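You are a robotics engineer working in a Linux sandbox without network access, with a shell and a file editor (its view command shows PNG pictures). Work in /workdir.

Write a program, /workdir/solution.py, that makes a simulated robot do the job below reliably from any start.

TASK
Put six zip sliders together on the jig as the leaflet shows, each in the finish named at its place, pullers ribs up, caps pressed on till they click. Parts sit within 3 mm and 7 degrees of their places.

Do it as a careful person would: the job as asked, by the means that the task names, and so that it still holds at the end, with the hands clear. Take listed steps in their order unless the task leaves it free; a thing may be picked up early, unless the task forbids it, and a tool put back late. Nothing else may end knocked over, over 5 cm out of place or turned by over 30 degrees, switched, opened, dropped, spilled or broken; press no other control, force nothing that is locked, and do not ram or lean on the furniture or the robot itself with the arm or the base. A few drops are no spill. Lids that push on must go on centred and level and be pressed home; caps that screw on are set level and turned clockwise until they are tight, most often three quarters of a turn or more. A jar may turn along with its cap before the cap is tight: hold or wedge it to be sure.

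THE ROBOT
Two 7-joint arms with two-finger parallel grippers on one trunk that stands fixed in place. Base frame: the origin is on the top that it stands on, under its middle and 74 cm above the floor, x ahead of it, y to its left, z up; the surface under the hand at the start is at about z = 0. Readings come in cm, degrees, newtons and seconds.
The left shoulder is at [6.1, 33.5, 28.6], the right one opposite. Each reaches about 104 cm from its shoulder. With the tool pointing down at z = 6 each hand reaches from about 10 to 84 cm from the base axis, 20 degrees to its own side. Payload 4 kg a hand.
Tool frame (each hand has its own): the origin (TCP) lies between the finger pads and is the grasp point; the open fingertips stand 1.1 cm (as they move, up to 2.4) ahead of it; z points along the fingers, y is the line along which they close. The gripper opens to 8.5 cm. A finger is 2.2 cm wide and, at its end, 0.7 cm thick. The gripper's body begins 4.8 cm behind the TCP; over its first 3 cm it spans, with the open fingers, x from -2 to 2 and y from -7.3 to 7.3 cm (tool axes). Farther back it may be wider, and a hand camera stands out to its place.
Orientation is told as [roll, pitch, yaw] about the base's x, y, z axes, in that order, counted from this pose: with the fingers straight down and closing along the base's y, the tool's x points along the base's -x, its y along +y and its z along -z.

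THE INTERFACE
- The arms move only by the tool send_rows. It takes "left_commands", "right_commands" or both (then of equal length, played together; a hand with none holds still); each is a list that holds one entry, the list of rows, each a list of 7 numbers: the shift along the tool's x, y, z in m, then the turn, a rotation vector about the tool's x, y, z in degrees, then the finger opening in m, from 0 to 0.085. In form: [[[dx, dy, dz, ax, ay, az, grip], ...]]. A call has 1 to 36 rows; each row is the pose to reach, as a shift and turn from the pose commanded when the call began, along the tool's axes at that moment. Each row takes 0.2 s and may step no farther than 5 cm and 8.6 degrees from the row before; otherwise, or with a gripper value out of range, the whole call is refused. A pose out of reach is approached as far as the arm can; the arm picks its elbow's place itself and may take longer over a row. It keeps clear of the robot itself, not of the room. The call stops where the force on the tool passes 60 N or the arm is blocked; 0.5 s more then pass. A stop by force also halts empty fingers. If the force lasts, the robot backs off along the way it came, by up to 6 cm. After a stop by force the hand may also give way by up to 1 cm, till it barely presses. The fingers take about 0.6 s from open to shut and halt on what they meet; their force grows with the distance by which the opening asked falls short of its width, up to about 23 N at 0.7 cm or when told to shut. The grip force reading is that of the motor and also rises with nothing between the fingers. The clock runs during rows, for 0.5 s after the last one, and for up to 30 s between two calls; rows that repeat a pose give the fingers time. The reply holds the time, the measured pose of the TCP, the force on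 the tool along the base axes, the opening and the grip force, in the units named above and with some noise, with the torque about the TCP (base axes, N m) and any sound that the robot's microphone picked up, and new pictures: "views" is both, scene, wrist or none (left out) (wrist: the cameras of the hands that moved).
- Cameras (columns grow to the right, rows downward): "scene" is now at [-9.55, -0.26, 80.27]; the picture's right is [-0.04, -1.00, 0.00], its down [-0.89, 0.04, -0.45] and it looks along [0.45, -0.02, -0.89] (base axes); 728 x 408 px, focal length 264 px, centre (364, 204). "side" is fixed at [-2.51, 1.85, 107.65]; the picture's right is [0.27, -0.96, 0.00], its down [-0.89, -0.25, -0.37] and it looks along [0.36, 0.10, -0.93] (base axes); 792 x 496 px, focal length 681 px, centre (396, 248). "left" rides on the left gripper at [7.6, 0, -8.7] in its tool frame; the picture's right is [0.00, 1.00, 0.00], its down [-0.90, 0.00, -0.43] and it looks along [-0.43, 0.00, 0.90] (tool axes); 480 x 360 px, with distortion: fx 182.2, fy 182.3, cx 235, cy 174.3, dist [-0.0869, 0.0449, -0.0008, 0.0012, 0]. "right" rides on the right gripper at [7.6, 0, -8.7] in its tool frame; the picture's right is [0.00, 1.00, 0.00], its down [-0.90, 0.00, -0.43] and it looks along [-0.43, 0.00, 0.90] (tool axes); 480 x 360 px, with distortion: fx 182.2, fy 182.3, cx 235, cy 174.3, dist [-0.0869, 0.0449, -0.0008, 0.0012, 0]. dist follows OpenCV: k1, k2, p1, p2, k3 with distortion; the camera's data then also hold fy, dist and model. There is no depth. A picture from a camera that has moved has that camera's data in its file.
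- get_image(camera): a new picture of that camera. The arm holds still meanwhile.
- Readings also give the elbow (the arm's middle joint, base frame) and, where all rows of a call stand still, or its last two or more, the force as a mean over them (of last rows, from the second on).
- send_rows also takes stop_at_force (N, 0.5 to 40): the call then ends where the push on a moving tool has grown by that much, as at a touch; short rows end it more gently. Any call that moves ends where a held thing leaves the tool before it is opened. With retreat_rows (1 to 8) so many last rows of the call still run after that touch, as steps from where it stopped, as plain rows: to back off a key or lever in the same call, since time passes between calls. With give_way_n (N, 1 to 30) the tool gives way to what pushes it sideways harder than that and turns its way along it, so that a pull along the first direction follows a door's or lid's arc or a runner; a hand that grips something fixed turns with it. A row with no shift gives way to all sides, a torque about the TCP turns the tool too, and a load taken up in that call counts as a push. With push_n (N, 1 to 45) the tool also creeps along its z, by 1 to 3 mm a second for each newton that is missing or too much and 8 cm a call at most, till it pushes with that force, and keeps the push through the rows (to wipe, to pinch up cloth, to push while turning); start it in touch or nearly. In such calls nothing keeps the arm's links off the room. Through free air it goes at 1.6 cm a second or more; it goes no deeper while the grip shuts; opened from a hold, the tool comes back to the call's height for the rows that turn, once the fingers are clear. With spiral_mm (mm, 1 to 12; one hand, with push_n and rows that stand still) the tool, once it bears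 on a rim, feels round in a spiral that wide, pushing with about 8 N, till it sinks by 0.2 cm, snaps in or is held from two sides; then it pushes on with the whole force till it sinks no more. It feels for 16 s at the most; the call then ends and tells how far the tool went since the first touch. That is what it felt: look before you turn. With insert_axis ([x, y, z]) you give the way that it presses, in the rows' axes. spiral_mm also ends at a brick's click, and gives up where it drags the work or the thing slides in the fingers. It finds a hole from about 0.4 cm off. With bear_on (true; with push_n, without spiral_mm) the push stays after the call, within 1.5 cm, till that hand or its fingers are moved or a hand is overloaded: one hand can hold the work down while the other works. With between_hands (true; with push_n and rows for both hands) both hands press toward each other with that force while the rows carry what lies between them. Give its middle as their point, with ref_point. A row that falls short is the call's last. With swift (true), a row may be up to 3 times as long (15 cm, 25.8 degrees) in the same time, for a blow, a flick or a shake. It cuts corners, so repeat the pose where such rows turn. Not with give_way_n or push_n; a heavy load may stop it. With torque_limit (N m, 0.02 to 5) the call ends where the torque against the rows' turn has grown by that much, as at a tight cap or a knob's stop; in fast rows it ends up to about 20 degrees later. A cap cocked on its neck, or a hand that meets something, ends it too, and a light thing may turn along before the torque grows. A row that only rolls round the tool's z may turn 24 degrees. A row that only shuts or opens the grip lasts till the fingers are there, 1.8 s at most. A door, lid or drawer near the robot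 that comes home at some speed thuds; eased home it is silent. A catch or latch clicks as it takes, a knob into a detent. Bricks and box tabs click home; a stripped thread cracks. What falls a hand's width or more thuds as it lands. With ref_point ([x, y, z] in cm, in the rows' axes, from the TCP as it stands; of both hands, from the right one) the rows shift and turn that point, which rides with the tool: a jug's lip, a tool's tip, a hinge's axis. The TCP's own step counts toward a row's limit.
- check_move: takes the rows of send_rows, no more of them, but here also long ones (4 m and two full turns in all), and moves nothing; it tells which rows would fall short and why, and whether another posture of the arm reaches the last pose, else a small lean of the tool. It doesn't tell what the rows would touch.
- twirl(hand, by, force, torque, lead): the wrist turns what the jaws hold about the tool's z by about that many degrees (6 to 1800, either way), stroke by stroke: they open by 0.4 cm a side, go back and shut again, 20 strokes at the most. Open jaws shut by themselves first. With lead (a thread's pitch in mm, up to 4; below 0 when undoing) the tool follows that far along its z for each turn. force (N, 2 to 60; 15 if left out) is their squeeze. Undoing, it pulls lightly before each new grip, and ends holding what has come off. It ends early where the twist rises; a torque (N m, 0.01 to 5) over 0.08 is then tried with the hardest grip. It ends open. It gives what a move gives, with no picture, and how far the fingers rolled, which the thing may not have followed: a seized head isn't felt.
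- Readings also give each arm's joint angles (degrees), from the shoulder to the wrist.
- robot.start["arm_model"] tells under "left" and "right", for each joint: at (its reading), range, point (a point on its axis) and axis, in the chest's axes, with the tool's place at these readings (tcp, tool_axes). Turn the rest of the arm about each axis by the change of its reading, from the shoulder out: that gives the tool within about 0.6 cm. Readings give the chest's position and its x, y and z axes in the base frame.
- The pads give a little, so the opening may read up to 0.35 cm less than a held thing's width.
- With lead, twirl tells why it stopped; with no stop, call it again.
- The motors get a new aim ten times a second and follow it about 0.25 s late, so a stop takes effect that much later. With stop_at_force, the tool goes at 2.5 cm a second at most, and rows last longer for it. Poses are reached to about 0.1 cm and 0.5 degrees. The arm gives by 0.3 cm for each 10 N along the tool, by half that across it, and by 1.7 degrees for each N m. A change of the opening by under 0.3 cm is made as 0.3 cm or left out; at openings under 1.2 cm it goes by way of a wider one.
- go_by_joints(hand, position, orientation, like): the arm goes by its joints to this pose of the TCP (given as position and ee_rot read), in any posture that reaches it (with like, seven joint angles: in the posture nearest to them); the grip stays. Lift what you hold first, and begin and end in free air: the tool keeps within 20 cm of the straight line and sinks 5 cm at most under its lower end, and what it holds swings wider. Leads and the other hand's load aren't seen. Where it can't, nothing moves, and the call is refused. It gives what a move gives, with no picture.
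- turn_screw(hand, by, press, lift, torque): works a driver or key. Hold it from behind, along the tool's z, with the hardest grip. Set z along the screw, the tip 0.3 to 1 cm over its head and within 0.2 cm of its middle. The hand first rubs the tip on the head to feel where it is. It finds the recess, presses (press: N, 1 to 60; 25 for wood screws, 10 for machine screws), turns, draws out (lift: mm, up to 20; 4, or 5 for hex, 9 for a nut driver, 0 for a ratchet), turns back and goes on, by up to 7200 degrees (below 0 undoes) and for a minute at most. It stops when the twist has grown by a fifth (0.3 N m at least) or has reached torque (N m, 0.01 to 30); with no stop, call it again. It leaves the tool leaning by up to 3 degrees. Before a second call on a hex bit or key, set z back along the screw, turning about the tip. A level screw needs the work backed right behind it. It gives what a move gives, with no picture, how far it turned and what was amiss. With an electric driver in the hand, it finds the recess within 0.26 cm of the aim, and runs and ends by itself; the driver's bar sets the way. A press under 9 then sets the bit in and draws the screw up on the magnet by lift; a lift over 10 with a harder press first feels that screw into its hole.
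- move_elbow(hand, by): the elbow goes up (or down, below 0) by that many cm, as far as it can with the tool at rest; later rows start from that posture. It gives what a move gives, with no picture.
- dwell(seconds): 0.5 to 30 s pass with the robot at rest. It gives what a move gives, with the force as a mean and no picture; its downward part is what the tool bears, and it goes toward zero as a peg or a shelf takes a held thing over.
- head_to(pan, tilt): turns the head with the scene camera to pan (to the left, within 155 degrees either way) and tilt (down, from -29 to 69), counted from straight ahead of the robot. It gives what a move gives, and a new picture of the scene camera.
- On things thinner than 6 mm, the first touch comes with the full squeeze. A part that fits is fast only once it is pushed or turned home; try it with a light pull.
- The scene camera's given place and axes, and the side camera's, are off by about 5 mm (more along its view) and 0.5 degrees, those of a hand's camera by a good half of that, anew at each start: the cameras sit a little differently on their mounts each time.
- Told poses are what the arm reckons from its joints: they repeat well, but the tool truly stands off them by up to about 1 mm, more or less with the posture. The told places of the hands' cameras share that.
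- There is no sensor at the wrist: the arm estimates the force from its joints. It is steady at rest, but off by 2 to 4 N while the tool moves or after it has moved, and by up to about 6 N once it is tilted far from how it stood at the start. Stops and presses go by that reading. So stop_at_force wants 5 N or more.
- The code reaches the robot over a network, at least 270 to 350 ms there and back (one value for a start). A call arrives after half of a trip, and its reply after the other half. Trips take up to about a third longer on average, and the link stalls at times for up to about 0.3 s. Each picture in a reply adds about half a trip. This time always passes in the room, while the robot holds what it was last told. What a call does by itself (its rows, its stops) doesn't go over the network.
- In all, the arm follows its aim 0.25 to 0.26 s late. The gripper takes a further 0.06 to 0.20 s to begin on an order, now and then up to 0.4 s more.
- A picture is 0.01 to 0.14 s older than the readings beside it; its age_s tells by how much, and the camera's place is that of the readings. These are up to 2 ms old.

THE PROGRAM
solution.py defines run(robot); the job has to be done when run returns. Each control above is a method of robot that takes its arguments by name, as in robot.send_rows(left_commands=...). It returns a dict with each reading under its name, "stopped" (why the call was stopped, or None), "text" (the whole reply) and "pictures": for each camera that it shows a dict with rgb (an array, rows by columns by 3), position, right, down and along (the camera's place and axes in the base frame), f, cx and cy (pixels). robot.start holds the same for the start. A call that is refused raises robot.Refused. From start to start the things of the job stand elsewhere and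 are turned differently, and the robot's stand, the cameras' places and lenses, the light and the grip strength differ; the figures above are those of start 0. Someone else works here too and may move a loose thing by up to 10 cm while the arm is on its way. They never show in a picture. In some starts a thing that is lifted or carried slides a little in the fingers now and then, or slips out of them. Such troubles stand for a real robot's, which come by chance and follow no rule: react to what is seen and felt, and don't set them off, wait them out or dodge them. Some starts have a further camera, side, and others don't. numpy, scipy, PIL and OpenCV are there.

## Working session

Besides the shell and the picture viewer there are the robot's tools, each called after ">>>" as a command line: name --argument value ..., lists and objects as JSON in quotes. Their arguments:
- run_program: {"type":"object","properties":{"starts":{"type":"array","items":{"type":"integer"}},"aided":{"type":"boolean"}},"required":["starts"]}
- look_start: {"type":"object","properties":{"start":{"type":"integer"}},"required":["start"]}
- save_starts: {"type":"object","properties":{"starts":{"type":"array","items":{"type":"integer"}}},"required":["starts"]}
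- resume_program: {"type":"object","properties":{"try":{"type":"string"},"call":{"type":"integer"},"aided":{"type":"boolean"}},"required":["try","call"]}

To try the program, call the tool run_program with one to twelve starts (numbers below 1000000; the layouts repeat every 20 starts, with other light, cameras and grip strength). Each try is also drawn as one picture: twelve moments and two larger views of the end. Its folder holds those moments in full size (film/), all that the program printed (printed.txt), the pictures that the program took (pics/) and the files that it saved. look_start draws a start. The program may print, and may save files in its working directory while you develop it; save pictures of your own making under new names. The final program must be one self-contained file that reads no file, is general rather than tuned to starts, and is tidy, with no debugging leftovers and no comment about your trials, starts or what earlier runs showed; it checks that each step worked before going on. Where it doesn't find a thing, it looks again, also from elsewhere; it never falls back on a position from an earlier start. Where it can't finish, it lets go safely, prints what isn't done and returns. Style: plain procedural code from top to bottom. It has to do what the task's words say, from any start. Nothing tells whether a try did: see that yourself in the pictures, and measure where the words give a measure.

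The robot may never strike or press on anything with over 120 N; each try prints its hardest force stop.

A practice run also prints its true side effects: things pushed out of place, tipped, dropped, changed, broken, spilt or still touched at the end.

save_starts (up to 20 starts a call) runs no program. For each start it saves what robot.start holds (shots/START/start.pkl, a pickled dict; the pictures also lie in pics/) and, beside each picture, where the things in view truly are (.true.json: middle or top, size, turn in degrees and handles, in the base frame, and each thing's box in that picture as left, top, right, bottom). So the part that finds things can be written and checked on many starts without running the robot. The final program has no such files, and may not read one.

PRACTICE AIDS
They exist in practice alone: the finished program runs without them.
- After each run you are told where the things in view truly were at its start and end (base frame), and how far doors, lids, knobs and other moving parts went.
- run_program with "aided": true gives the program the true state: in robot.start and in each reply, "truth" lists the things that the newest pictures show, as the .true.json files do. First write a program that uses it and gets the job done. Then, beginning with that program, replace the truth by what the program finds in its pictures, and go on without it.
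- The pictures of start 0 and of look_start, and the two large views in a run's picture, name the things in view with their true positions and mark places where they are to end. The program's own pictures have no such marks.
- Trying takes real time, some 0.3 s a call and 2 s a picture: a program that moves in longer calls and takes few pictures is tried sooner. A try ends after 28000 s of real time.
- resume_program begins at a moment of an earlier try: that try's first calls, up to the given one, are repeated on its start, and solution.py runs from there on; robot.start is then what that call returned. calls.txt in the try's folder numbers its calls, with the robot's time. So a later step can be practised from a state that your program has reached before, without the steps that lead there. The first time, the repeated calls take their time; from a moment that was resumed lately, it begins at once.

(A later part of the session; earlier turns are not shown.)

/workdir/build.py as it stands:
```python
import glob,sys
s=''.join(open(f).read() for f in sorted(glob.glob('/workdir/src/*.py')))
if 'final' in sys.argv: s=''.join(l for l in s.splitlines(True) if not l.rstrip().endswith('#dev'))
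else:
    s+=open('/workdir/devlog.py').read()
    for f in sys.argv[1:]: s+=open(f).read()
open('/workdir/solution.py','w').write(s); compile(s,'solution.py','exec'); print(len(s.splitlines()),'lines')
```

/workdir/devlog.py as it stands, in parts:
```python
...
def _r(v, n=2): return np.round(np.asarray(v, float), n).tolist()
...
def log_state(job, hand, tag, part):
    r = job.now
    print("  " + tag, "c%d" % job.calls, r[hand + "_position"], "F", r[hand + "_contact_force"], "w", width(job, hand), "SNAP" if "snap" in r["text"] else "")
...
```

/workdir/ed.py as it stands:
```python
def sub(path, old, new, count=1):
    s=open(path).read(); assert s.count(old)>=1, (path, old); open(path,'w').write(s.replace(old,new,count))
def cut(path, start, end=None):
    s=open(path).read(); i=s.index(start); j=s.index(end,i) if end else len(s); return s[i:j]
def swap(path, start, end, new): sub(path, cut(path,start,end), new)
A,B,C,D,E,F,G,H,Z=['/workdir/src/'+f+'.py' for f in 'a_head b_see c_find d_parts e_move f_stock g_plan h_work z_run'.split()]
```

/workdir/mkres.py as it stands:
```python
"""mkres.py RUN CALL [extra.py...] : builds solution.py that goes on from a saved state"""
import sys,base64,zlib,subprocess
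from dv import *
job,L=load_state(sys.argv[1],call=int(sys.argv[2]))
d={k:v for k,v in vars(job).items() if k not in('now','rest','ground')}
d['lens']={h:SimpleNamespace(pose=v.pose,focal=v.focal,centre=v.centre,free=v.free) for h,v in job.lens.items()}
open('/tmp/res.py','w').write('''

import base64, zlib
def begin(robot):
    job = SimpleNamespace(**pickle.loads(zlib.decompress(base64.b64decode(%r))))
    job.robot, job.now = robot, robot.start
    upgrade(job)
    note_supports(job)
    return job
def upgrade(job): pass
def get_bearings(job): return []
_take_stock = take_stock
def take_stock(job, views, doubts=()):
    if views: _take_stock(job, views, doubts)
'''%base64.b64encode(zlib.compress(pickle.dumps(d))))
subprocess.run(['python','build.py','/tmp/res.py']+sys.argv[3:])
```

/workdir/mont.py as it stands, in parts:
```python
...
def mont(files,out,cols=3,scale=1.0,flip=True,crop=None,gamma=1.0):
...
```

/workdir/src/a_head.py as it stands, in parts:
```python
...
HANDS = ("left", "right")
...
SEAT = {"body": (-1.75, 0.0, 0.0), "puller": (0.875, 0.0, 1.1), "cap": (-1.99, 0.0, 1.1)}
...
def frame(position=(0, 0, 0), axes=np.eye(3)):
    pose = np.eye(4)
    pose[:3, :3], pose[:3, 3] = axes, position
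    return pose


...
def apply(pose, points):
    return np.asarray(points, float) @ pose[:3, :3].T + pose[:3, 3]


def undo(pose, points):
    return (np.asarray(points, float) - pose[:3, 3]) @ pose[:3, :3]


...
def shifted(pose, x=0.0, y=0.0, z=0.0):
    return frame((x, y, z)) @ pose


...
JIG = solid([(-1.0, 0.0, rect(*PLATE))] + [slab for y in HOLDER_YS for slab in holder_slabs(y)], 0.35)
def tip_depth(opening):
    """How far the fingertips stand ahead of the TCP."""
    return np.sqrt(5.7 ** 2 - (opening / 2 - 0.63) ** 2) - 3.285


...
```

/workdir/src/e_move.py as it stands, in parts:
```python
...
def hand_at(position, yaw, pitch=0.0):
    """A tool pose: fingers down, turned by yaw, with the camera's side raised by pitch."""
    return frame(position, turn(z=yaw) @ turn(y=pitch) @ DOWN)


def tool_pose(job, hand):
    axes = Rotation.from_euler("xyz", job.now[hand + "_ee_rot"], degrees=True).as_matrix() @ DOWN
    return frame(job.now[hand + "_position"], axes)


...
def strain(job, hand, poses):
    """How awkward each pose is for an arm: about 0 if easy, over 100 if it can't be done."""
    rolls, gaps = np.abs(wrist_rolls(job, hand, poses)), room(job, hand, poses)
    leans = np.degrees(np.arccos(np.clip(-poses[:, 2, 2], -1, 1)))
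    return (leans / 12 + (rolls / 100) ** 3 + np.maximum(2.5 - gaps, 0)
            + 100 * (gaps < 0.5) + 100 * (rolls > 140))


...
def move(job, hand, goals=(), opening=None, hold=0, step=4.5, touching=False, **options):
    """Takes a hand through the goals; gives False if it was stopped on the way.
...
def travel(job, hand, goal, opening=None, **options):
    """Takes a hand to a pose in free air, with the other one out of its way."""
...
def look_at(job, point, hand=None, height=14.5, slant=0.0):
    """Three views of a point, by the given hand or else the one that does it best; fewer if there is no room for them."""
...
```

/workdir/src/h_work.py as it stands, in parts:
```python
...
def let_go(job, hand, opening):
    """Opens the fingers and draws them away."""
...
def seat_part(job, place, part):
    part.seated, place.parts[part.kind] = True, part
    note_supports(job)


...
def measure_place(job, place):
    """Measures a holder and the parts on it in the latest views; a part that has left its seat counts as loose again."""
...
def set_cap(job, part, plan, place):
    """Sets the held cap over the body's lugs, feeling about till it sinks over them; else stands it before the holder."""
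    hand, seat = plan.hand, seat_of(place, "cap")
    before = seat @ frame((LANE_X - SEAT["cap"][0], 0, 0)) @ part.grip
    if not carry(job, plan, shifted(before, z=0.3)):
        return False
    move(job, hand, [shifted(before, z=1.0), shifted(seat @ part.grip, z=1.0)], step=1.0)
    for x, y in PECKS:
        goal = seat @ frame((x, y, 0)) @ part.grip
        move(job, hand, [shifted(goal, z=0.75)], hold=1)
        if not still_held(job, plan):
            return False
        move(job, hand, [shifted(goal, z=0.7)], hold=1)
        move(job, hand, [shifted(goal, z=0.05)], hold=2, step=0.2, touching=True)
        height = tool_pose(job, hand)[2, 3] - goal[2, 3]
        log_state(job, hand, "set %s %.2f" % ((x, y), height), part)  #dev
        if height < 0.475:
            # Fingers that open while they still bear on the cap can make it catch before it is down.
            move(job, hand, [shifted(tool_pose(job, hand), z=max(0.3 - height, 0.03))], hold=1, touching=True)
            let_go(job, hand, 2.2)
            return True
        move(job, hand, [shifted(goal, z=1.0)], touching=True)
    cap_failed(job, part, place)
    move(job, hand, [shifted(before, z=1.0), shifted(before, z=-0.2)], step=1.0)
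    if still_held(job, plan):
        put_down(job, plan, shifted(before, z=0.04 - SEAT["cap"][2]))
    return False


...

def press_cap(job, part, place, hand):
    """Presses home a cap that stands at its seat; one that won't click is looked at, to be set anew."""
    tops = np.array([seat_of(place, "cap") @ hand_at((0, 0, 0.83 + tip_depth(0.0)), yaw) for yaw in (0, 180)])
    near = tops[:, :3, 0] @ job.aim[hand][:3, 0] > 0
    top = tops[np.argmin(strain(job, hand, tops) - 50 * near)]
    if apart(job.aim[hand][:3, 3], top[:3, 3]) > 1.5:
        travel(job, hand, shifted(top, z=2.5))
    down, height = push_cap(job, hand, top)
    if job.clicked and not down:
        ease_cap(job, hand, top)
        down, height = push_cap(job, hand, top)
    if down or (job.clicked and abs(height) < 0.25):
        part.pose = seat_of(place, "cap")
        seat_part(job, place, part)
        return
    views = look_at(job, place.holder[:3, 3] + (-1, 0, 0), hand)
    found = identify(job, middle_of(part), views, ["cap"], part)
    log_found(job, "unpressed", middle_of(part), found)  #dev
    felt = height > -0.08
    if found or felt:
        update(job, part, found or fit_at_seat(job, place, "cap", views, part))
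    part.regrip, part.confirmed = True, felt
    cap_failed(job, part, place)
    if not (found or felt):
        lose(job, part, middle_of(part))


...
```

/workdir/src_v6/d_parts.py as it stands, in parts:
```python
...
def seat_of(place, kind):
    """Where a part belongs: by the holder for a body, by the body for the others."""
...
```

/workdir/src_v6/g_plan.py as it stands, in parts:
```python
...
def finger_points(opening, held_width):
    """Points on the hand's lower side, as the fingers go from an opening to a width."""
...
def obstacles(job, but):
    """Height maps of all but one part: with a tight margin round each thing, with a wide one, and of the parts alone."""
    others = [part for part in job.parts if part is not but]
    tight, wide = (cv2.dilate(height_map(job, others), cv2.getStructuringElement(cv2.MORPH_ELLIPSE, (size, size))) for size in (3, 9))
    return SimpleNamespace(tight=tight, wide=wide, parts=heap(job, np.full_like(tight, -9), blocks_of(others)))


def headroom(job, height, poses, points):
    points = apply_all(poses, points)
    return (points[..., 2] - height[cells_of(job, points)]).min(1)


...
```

```bash
cd /workdir; python - <<'EOF'
from ed import *
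sub(H,"z=max(0.3 - height, 0.03))], hold=1","z=np.clip(0.42 - height, 0.03, 0.17))], hold=1")
sub(H,'''def press_cap(job, part, place, hand):''','''def nudge_home(job, place, hand):
    """Pushes a finished slider by its cap to the holder's stop: setting the cap can draw it back a little."""
    _, y, _ = undo(place.holder, seat_of(place, "cap")[:3, 3])
    start, end = (frame(apply(place.holder, (SEAT["cap"][0] - back, y, 1.4 + tip_depth(0.0))), job.aim[hand][:3, :3]) for back in (2.8, 2.05))
    if headroom(job, obstacles(job, None).tight, start[None], finger_points(0.35, 0.0))[0] > 0.1:
        move(job, hand, [shifted(start, z=1.5), start], hold=1, step=1.0)
        move(job, hand, [end], hold=1, step=0.25, touching=True)
        log_state(job, hand, "nudged %.2f" % undo(place.holder, tool_pose(job, hand)[:3, 3])[0], None)  #dev
        move(job, hand, [start, shifted(start, z=2.5)], step=1.0)


def press_cap(job, part, place, hand):''')
sub(H,'''        part.pose = seat_of(place, "cap")
        seat_part(job, place, part)
''','''        part.pose = seat_of(place, "cap")
        seat_part(job, place, part)
        nudge_home(job, place, hand)
''')
EOF
cat > x6.py <<'EOF'

def assemble(job):
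    hand0 = min(HANDS, key=lambda h: job.now[h + "_position"][2])
    job.aim[hand0] = tool_pose(job, hand0); job.opening[hand0] = 0.0
    def truth(place, hand):
        move(job, hand, views="wrist")
        print("   T", [(t["name"].split()[-1], t["centre"], t["yaw"], t["tilt"]) for t in job.now.get("truth") or [] if abs(t["centre"][1] - place.holder[1, 3]) < 1 and t["centre"][0] < 36])
    for hand, i in (("left", 1), ("right", 1), ("right", 0), ("left", 2)):
        place = job.places[i]
        look_at(job, place.holder[:3, 3] + (-1, 0, 0), hand)
        cap = place.parts.pop("cap"); cap.seated = False
        measure_place(job, place)
        seat_part(job, place, cap)
        for yaw in (180, 0):
            top = seat_of(place, "cap") @ hand_at((0, 0, 0.83 + tip_depth(0.0)), yaw)
            if strain(job, hand, top[None])[0] > 50: continue
            print(hand, i, yaw, _r(place.holder[:3, 3]))
            travel(job, hand, shifted(top, z=2.5), 2.2, hold=2)
            for back in (0.4, 0.0):
                if back:
                    grip = shifted(top, z=-0.45)
                    move(job, hand, [shifted(grip, z=1.5)], opening=2.2, hold=3)
                    move(job, hand, [grip], hold=1, step=0.4, touching=True)
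                    move(job, hand, opening=0.0, hold=4, touching=True)
                    move(job, hand, [shifted(grip, x=-back)], hold=1, step=0.2, touching=True)
                    let_go(job, hand, 2.2)
                    move(job, hand, [shifted(top, z=2.5)], opening=0.0, hold=4)
                    truth(place, hand)
                move(job, hand, [shifted(top, z=2.5)], hold=1)
                nudge_home(job, place, hand)
                truth(place, hand)
def upgrade(job): job.clicked = False; job.held = None
EOF
python mkres.py runs/028_start126 445 x6.py
```

```text
1914 lines
```

>>> resume_program --try "028_start126" --call 445 --aided true

```text
start 126: the program ran to its end; ended at 1499 s after 174 calls; force stops 0; side effects: none; picture: runs/033_start126/film.png
truly, at the start (base frame, cm): gold slider body middle [20.2, 15.3, 1.5], turned -46.0 degrees; gold slider puller middle [44.5, 1.2, 1.9], turned -93.0 degrees; black slider body middle [31.3, 32.7, 0.8], turned 162.0 degrees; black slider puller middle [44.5, -19.6, 1.9], turned -92.0 degrees; silver slider body middle [40.6, 16.9, 1.7], turned -121.0 degrees; silver slider puller middle [44.5, 6.6, 1.9], turned -88.0 degrees; black slider body middle [46.3, 17.1, 1.7], turned 63.0 degrees; black slider puller middle [44.5, -3.9, 1.9], turned -89.0 degrees; silver slider body middle [23.7, 24.4, 1.7], turned -116.0 degrees; silver slider puller middle [44.5, -14.2, 1.9], turned -87.0 degrees; gold slider body middle [31.2, 26.2, 1.7], turned 111.0 degrees; gold slider puller middle [44.5, -9.1, 1.9], turned -91.0 degrees; gold slider cap middle [42.0, -29.1, 1.3], turned -83.0 degrees; black slider cap middle [16.4, -37.0, 0.4], turned -113.0 degrees; silver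 slider cap middle [33.8, -40.7, 0.4], turned -114.0 degrees; black slider cap middle [33.1, -26.5, 1.3], turned -136.0 degrees
truly, at the end (base frame, cm): gold slider body middle [31.1, -20.5, 2.7], turned -89.0 degrees; gold slider puller middle [33.5, 7.5, 3.2], turned -90.0 degrees; black slider body middle [31.1, -9.3, 2.7], turned -90.0 degrees; black slider puller middle [33.8, -9.2, 3.2], turned -90.0 degrees; silver slider body middle [31.1, -3.7, 2.7], turned -90.0 degrees; silver slider puller middle [33.5, -3.7, 3.2], turned -91.0 degrees; black slider body middle [31.1, 1.9, 2.7], turned -91.0 degrees; black slider puller middle [33.5, 1.9, 3.2], turned -91.0 degrees; silver slider body middle [31.1, -14.9, 2.7], turned -90.0 degrees; silver slider puller middle [33.7, -14.8, 3.2], turned -91.0 degrees; gold slider body middle [31.1, 7.5, 2.7], turned -90.0 degrees; gold slider puller middle [33.7, -20.5, 3.2], turned -89.0 degrees; gold slider cap middle [30.8, 7.5, 3.4], turned -90.0 degrees; black slider cap middle [16.4, -37.0, 0.4], turned -113.0 degrees; silver slider cap middle [33.8, -40.7, 0.4], turned -114.0 degrees; black slider cap middle [30.8, 1.9, 3.4], turned 89.0 degrees
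[0.0, 0.04, 0.04] [-0.3, 2.4, 2.1] s7.0 [0.62, 0.62, 0.63] T[g [-0.01, -0.11, 0.02] y1 t0]
right 0 180 [32.86, 7.52, 1.9]
   T [('puller', [33.4, 7.5, 3.2], -90.0, 0), ('body', [30.6, 7.5, 2.7], -90.0, 0), ('cap', [30.4, 7.5, 3.4], -90.0, 0)]
  nudged -4.16 c546 [28.7, 7.7, 5.71] F [-4.2, 0.7, 3.5] w 0.0 
   T [('puller', [33.5, 7.5, 3.2], -90.0, 0), ('body', [31.1, 7.5, 2.7], -90.0, 0), ('cap', [30.8, 7.5, 3.4], -90.0, 0)]
  nudged -4.18 c551 [28.68, 7.6, 5.66] F [-5.1, 0.2, 3.6] w 0.0 
   T [('puller', [33.5, 7.5, 3.2], -90.0, 0), ('body', [31.1, 7.5, 2.7], -90.0, 0), ('cap', [30.8, 7.5, 3.4], -90.0, 0)]
right 0 0 [32.86, 7.52, 1.9]
   T [('puller', [33.2, 7.5, 3.2], -90.0, 0), ('body', [30.7, 7.5, 2.7], -90.0, 0), ('cap', [30.4, 7.5, 3.4], -90.0, 0)]
  nudged -4.17 c566 [28.69, 7.66, 5.71] F [-4.7, -0.3, 2.1] w 0.0 
   T [('puller', [33.5, 7.5, 3.2], -90.0, 0), ('body', [31.1, 7.5, 2.7], -90.0, 0), ('cap', [30.8, 7.5, 3.4], -90.0, 0)]
  nudged -4.20 c571 [28.66, 7.63, 5.68] F [-3.0, 1.4, 2.2] w 0.0 
   T [('puller', [33.5, 7.5, 3.2], -90.0, 0), ('body', [31.1, 7.5, 2.7], -90.0, 0), ('cap', [30.8, 7.5, 3.4], -90.0, 0)]
  holder [ 0.02 -0.06  0.  ] [0.5  0.34 0.55]
  seat p11 body [-0.07, 0.1, -0.0] [0.0, -0.0, -0.3] s4.0 [0.59, 0.79, 0.62] T[s [0.01, -0.06, -0.0] y0 t0]
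  seat p11 puller [-0.05, 0.06, -0.0] [0.3, 0.7, 0.5] s9.4 [0.68, 0.71, 0.64] T[s [0.03, -0.06, 0.06] y-1 t0]
left 2 180 [32.81, -3.74, 1.9]
   T [('body', [30.5, -3.7, 2.7], -90.0, 0), ('puller', [33.3, -3.6, 3.2], -91.0, 0)]
  nudged -4.15 c590 [28.66, -3.7, 5.71] F [-3.8, -1.2, 1.6] w 0.0 
   T [('body', [31.1, -3.7, 2.7], -91.0, 0), ('puller', [33.5, -3.6, 3.2], -91.0, 0)]
  nudged -4.16 c595 [28.65, -3.66, 5.77] F [-1.8, -1.4, 1.1] w 0.0 
   T [('body', [31.1, -3.7, 2.7], -90.0, 0), ('puller', [33.5, -3.7, 3.2], -91.0, 0)]
left 2 0 [32.81, -3.74, 1.9]
   T [('body', [30.7, -3.7, 2.7], -90.0, 0), ('puller', [33.3, -3.7, 3.2], -91.0, 0)]
  nudged -4.12 c610 [28.69, -3.75, 5.72] F [-3.9, -0.8, 1.1] w 0.0 
   T [('body', [31.1, -3.7, 2.7], -90.0, 0), ('puller', [33.5, -3.7, 3.2], -91.0, 0)]
  nudged -4.15 c615 [28.66, -3.63, 5.66] F [-3.0, 1.2, 0.9] w 0.0 
   T [('body', [31.1, -3.7, 2.7], -90.0, 0), ('puller', [33.5, -3.7, 3.2], -91.0, 0)]
END t 1491.2 calls 617 pictures 12 cpu 5 MB 205
Not done: the black puller at place 2 from the left.
Not done: the black cap at place 4 from the left.
Not done: the silver cap at place 5 from the left.
Not done: the gold cap at place 6 from the left.
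```

```bash
cd /workdir; cat runs/033*/printed.txt | cut -c1-200 | head -40
```

```text
  holder [ 0.01 -0.04  0.  ] [0.45 0.34 0.52]
  seat p2 body [0.01, 0.04, -0.0] [-0.0, -0.0, -0.7] s3.7 [0.71, 0.7, 0.63] T[b [0.05, -0.02, -0.0] y0 t0]
  seat p2 puller [0.01, -0.0, 0.0] [-0.8, 1.7, 1.1] s7.0 [0.6, 0.65, 0.52] T[b [0.02, -0.1, 0.06] y1 t0]
left 1 180 [32.78, 1.88, 1.9]
   T [('body', [30.7, 1.9, 2.7], -91.0, 0), ('puller', [33.4, 1.8, 3.2], -89.0, 0), ('cap', [30.4, 1.9, 3.4], 89.0, 0)]
  nudged -4.10 c460 [28.68, 1.86, 5.73] F [-0.7, -0.6, 1.4] w 0.0 
   T [('body', [31.1, 1.9, 2.7], -91.0, 0), ('puller', [33.5, 1.8, 3.2], -89.0, 0), ('cap', [30.8, 1.9, 3.4], 90.0, 0)]
  nudged -4.09 c465 [28.69, 1.87, 5.67] F [-2.9, -1.1, 0.9] w 0.0 
   T [('body', [31.1, 1.9, 2.7], -90.0, 0), ('puller', [33.5, 1.8, 3.2], -89.0, 0), ('cap', [30.8, 1.9, 3.4], 90.0, 0)]
left 1 0 [32.78, 1.88, 1.9]
   T [('body', [30.7, 1.9, 2.7], -91.0, 0), ('puller', [33.4, 1.8, 3.2], -89.0, 0), ('cap', [30.4, 1.9, 3.4], 90.0, 0)]
  nudged -4.12 c480 [28.66, 1.91, 5.73] F [-2.3, -0.5, 1.6] w 0.0 
   T [('body', [31.1, 1.9, 2.7], -91.0, 0), ('puller', [33.5, 1.9, 3.2], -90.0, 0), ('cap', [30.8, 1.9, 3.4], 89.0, 0)]
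  nudged -4.11 c485 [28.67, 1.87, 5.73] F [-0.3, -0.2, 0.2] w 0.0 
   T [('body', [31.1, 1.9, 2.7], -91.0, 0), ('puller', [33.5, 1.9, 3.2], -90.0, 0), ('cap', [30.8, 1.9, 3.4], 89.0, 0)]
  holder [ 0.07  0.02 -0.  ] [0.33 0.54 0.39]
  seat p5 body [-0.01, 0.12, -0.0] [-0.0, -0.0, -0.8] s3.3 [0.62, 0.57, 0.68] T[b [0.02, -0.15, -0.0] y-1 t0]
  seat p5 puller [-0.24, -0.01, 0.0] [0.0, 0.2, 1.1] s5.2 [0.52, 0.55, 0.54] T[b [0.03, -0.09, 0.06] y0 t0]
right 1 180 [32.84, 1.94, 1.9]
   T [('body', [30.7, 1.9, 2.7], -91.0, 0), ('puller', [33.4, 1.9, 3.2], -90.0, 0), ('cap', [30.4, 1.9, 3.4], 89.0, 0)]
  nudged -4.16 c504 [28.68, 2.01, 5.68] F [-4.8, 0.4, 3.4] w 0.0 
   T [('body', [31.1, 1.9, 2.7], -91.0, 0), ('puller', [33.5, 1.9, 3.2], -90.0, 0), ('cap', [30.8, 1.9, 3.4], 90.0, 0)]
  nudged -4.14 c509 [28.7, 2.01, 5.67] F [-5.3, 2.4, 2.2] w 0.0 
   T [('body', [31.1, 1.9, 2.7], -90.0, 0), ('puller', [33.5, 1.9, 3.2], -90.0, 0), ('cap', [30.8, 1.9, 3.4], 90.0, 0)]
right 1 0 [32.84, 1.94, 1.9]
   T [('body', [30.6, 1.9, 2.7], -91.0, 0), ('puller', [33.3, 1.9, 3.2], -91.0, 0), ('cap', [30.4, 1.9, 3.4], 89.0, 0)]
  nudged -4.16 c524 [28.68, 2.1, 5.68] F [-4.7, 0.4, 4.3] w 0.0 
   T [('body', [31.1, 1.9, 2.7], -90.0, 0), ('puller', [33.5, 1.9, 3.2], -91.0, 0)]
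  nudged -4.15 c529 [28.69, 2.03, 5.72] F [-3.3, -0.4, 2.7] w 0.0 
   T [('body', [31.1, 1.9, 2.7], -91.0, 0), ('puller', [33.5, 1.9, 3.2], -91.0, 0)]
  holder [ 0.11  0.   -0.  ] [0.29 0.33 0.25]
  seat p8 body [-0.03, 0.13, -0.0] [0.0, 0.0, 0.2] s4.2 [0.84, 0.87, 0.58] T[g [0.02, -0.15, -0.0] y-1 t0]
  seat p8 puller [0.0, 0.04, 0.04] [-0.3, 2.4, 2.1] s7.0 [0.62, 0.62, 0.63] T[g [-0.01, -0.11, 0.02] y1 t0]
right 0 180 [32.86, 7.52, 1.9]
   T [('puller', [33.4, 7.5, 3.2], -90.0, 0), ('body', [30.6, 7.5, 2.7], -90.0, 0), ('cap', [30.4, 7.5, 3.4], -90.0, 0)]
  nudged -4.16 c546 [28.7, 7.7, 5.71] F [-4.2, 0.7, 3.5] w 0.0 
   T [('puller', [33.5, 7.5, 3.2], -90.0, 0), ('body', [31.1, 7.5, 2.7], -90.0, 0), ('cap', [30.8, 7.5, 3.4], -90.0, 0)]
  nudged -4.18 c551 [28.68, 7.6, 5.66] F [-5.1, 0.2, 3.6] w 0.0 
   T [('puller', [33.5, 7.5, 3.2], -90.0, 0), ('body', [31.1, 7.5, 2.7], -90.0, 0), ('cap', [30.8, 7.5, 3.4], -90.0, 0)]
right 0 0 [32.86, 7.52, 1.9]
```

```bash
cd /workdir; ls v | head -50; ls start0 start0/pics
```

```text
a.png
b.png
b0.txt
b1.txt
m0.jpg
m1.jpg
mon.txt
p0.txt
p1.txt
post.txt
start0:
pics

start0/pics:
000_left.json
000_left.png
000_right.json
000_right.png
000_scene.json
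000_scene.png
000_side.json
000_side.png
```

View /workdir/runs/032_start154/film.png

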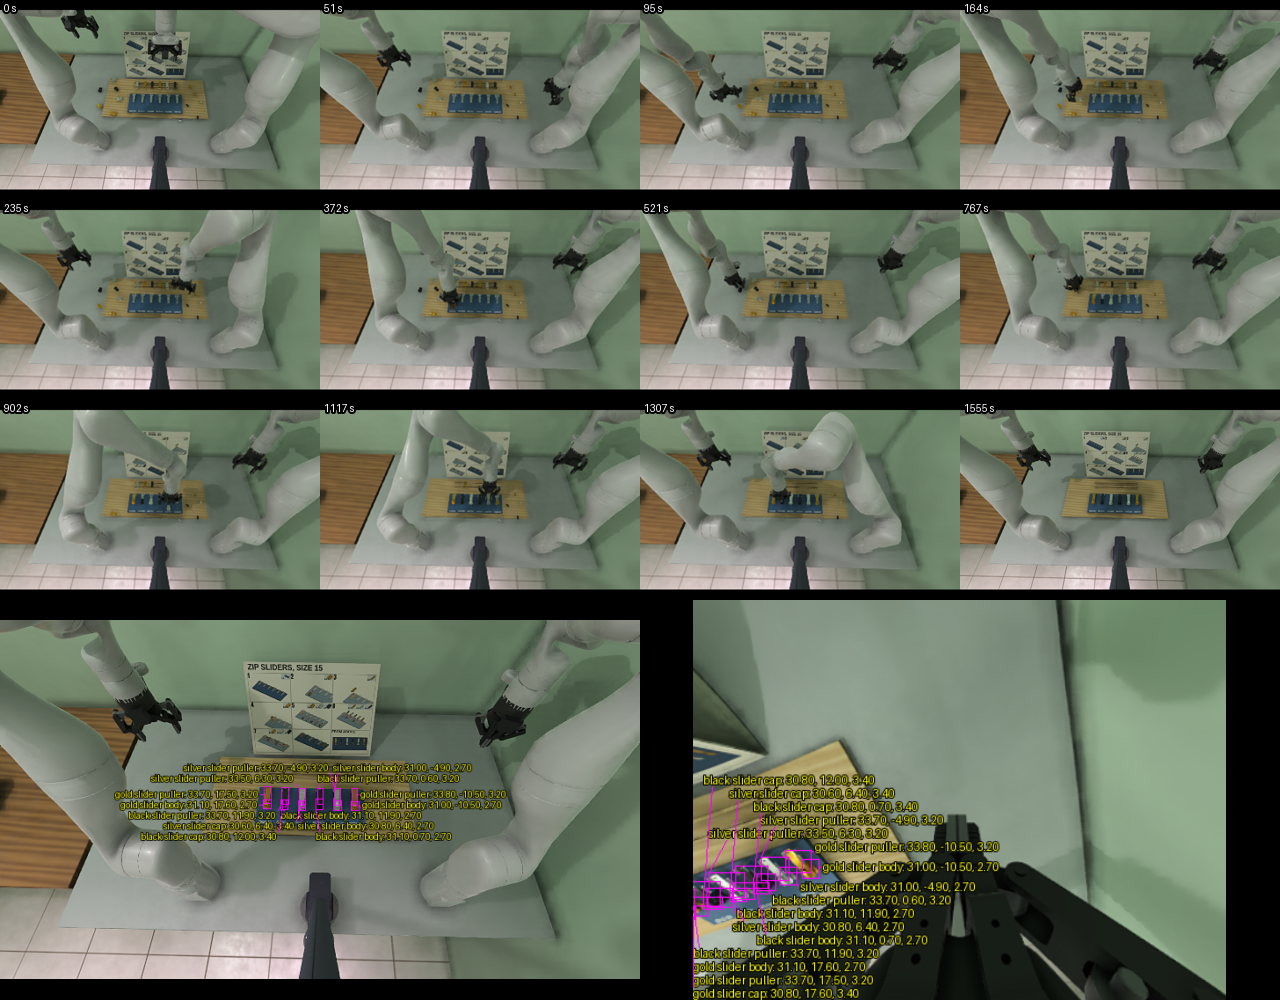

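```bash
cd /workdir; ls runs | head -12; ls runs/001*/ runs/001*/pics runs/002*/pics 2>/dev/null | head -70; cat mont.py
```

```text
002_start0
003_start16
004_start9
005_start16
006_start6
007_start1
007_start9
008_start9
009_start9
010_start9
011_start9
012_start9
runs/002_start0/pics:
000_left.json
000_left.png
000_right.json
000_right.png
000_scene.json
000_scene.png
000_side.json
000_side.png
002_right.json
002_right.png
004_right.json
004_right.png
007_right.json
007_right.png
009_right.json
009_right.png
012_right.json
012_right.png
014_right.json
014_right.png
016_right.json
016_right.png
019_right.json
019_right.png
021_right.json
021_right.png
024_right.json
024_right.png
027_right.json
027_right.png
029_right.json
029_right.png
031_right.json
031_right.png
032_scene.json
032_scene.png
import sys,cv2,numpy as np,glob
def mont(files,out,cols=3,scale=1.0,flip=True,crop=None,gamma=1.0):
    ims=[]
    for f in files:
        im=cv2.imread(f) if isinstance(f,str) else f
        if crop: im=im[crop[1]:crop[3],crop[0]:crop[2]]
        if flip: im=im[::-1,::-1]
        im=cv2.resize(im,None,fx=scale,fy=scale,interpolation=cv2.INTER_CUBIC if scale>1 else cv2.INTER_AREA)
        if gamma!=1: im=(255*(im/255.)**gamma).astype(np.uint8)
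        im=np.ascontiguousarray(im)
        if isinstance(f,str): cv2.putText(im,f.split('/')[-1][:-4],(3,14),0,0.5,(0,0,255),1)
        ims.append(im)
    H=max(i.shape[0] for i in ims);W=max(i.shape[1] for i in ims)
    ims=[cv2.copyMakeBorder(i,0,H-i.shape[0],0,W-i.shape[1],0) for i in ims]
    while len(ims)%cols: ims.append(np.zeros_like(ims[0]))
    cv2.imwrite(out,np.vstack([np.hstack(ims[r:r+cols]) for r in range(0,len(ims),cols)]))
```

```bash
cd /workdir; python - <<'EOF'
from mont import *
mont(sorted(glob.glob('runs/002_start0/pics/0*_right.png'))[1:13],'v/a.png',cols=4,scale=0.6)
EOF
```

```text
(no output)
```

View /workdir/v/a.png

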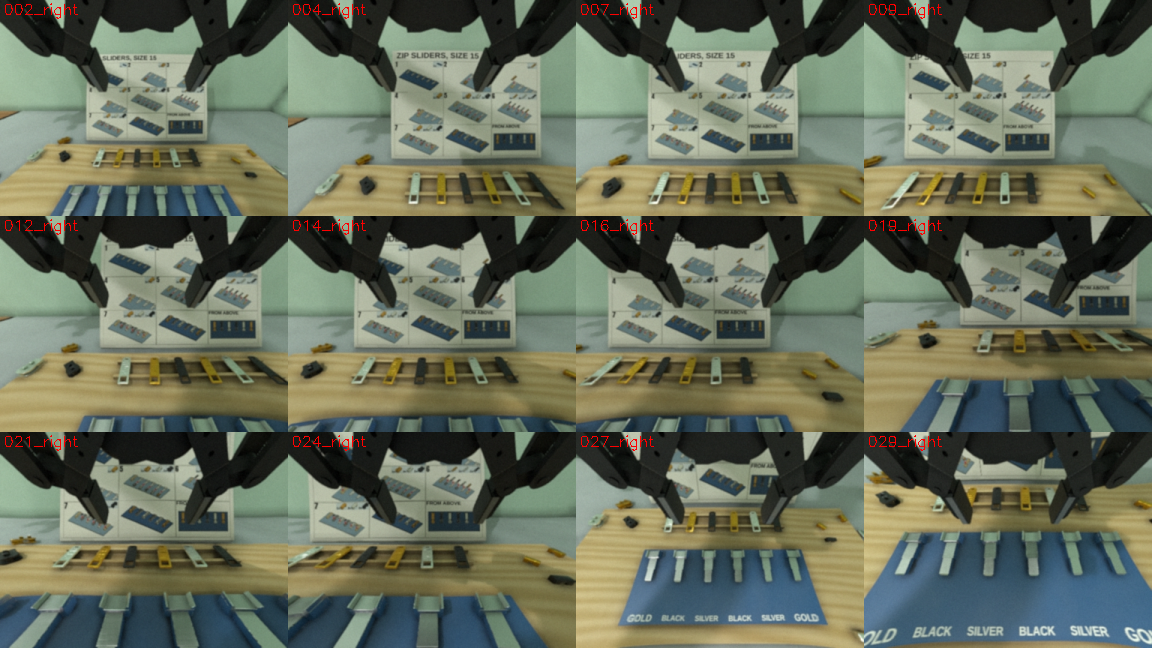

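```bash
cd /workdir; ls runs/003_start16/pics | grep png | tr '\n' ' '; python - <<'EOF'
from mont import *
fs=sorted(glob.glob('runs/003_start16/pics/0*_right.png'))+sorted(glob.glob('runs/003_start16/pics/0*_left.png'))
mont(fs[1:13],'v/a.png',cols=4,scale=0.6)
EOF
```

```text
000_left.png 000_right.png 000_scene.png 000_side.png 003_right.png 006_right.png 008_right.png 011_right.png 013_right.png 015_right.png 018_right.png 020_right.png 023_right.png 025_right.png 028_right.png 030_right.png 033_right.png 035_right.png 037_right.png 040_right.png 042_right.png 045_right.png 051_right.png 056_right.png 061_right.png 066_right.png 071_right.png 076_right.png 081_right.png 
```

View /workdir/v/a.png

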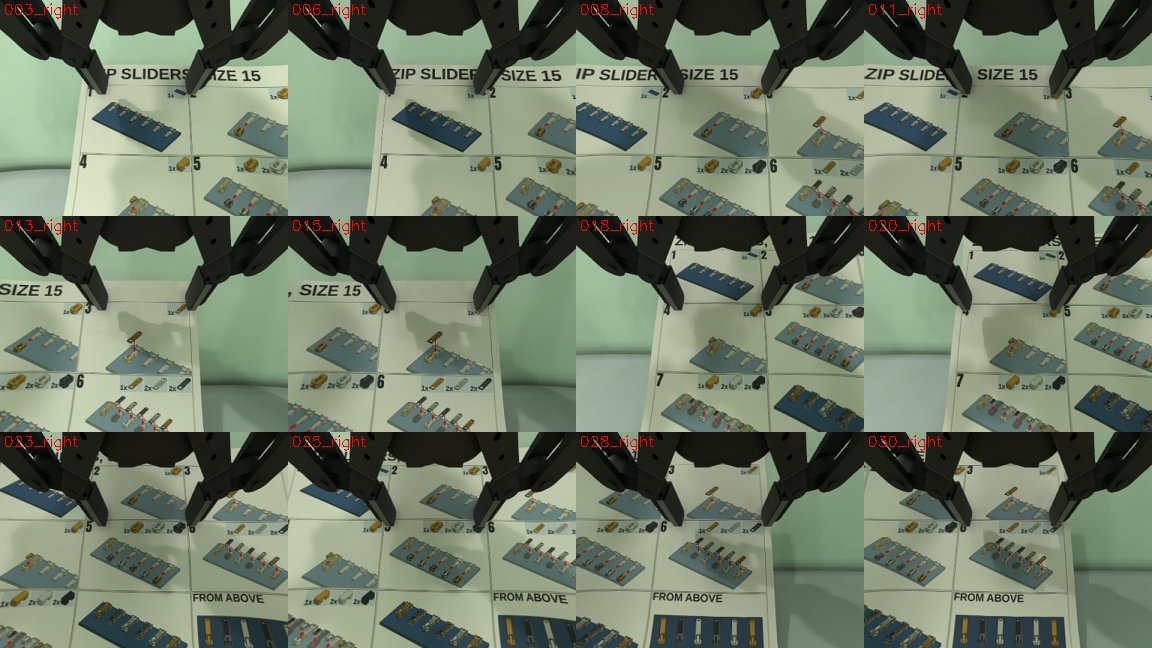

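```bash
cd /workdir; ls runs/032_start154 | head; du -sh runs; df -h /workdir | tail -1; cat >> devlog.py <<'EOF'
import builtins
def print(*a, **k):
    with open("dev.txt", "a") as f: builtins.print(*a, file=f)
    if str(a[0]).startswith(("Not done", "Stopped")): builtins.print(*a)
EOF
cat > rep.sh <<'EOF'
#!/bin/bash
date
for r in runs/$1*; do f=$r/dev.txt; echo "== ${r#runs/} $(grep END $f) snaps $(grep -c 'heard: snap' $f) drops $(grep -c 'left the tool' $f) lost $(grep -c '^lost' $f) plans $(grep -c '^PLAN' $f) pecks $(grep -c 'set (-0.42' $f) nudges $(grep -c nudged $f)"; grep -E "Not done|pull 0.30|unpressed|JIG|Stopped|by joints|force|blocked" $f | cut -c1-160; done
EOF
chmod +x rep.sh; python build.py
```

```text
calls.txt
film
film.png
log.pkl
pics
printed.txt
solution.py
13G	runs
/dev/vda        252G   18G   64G  22% /
1872 lines
```

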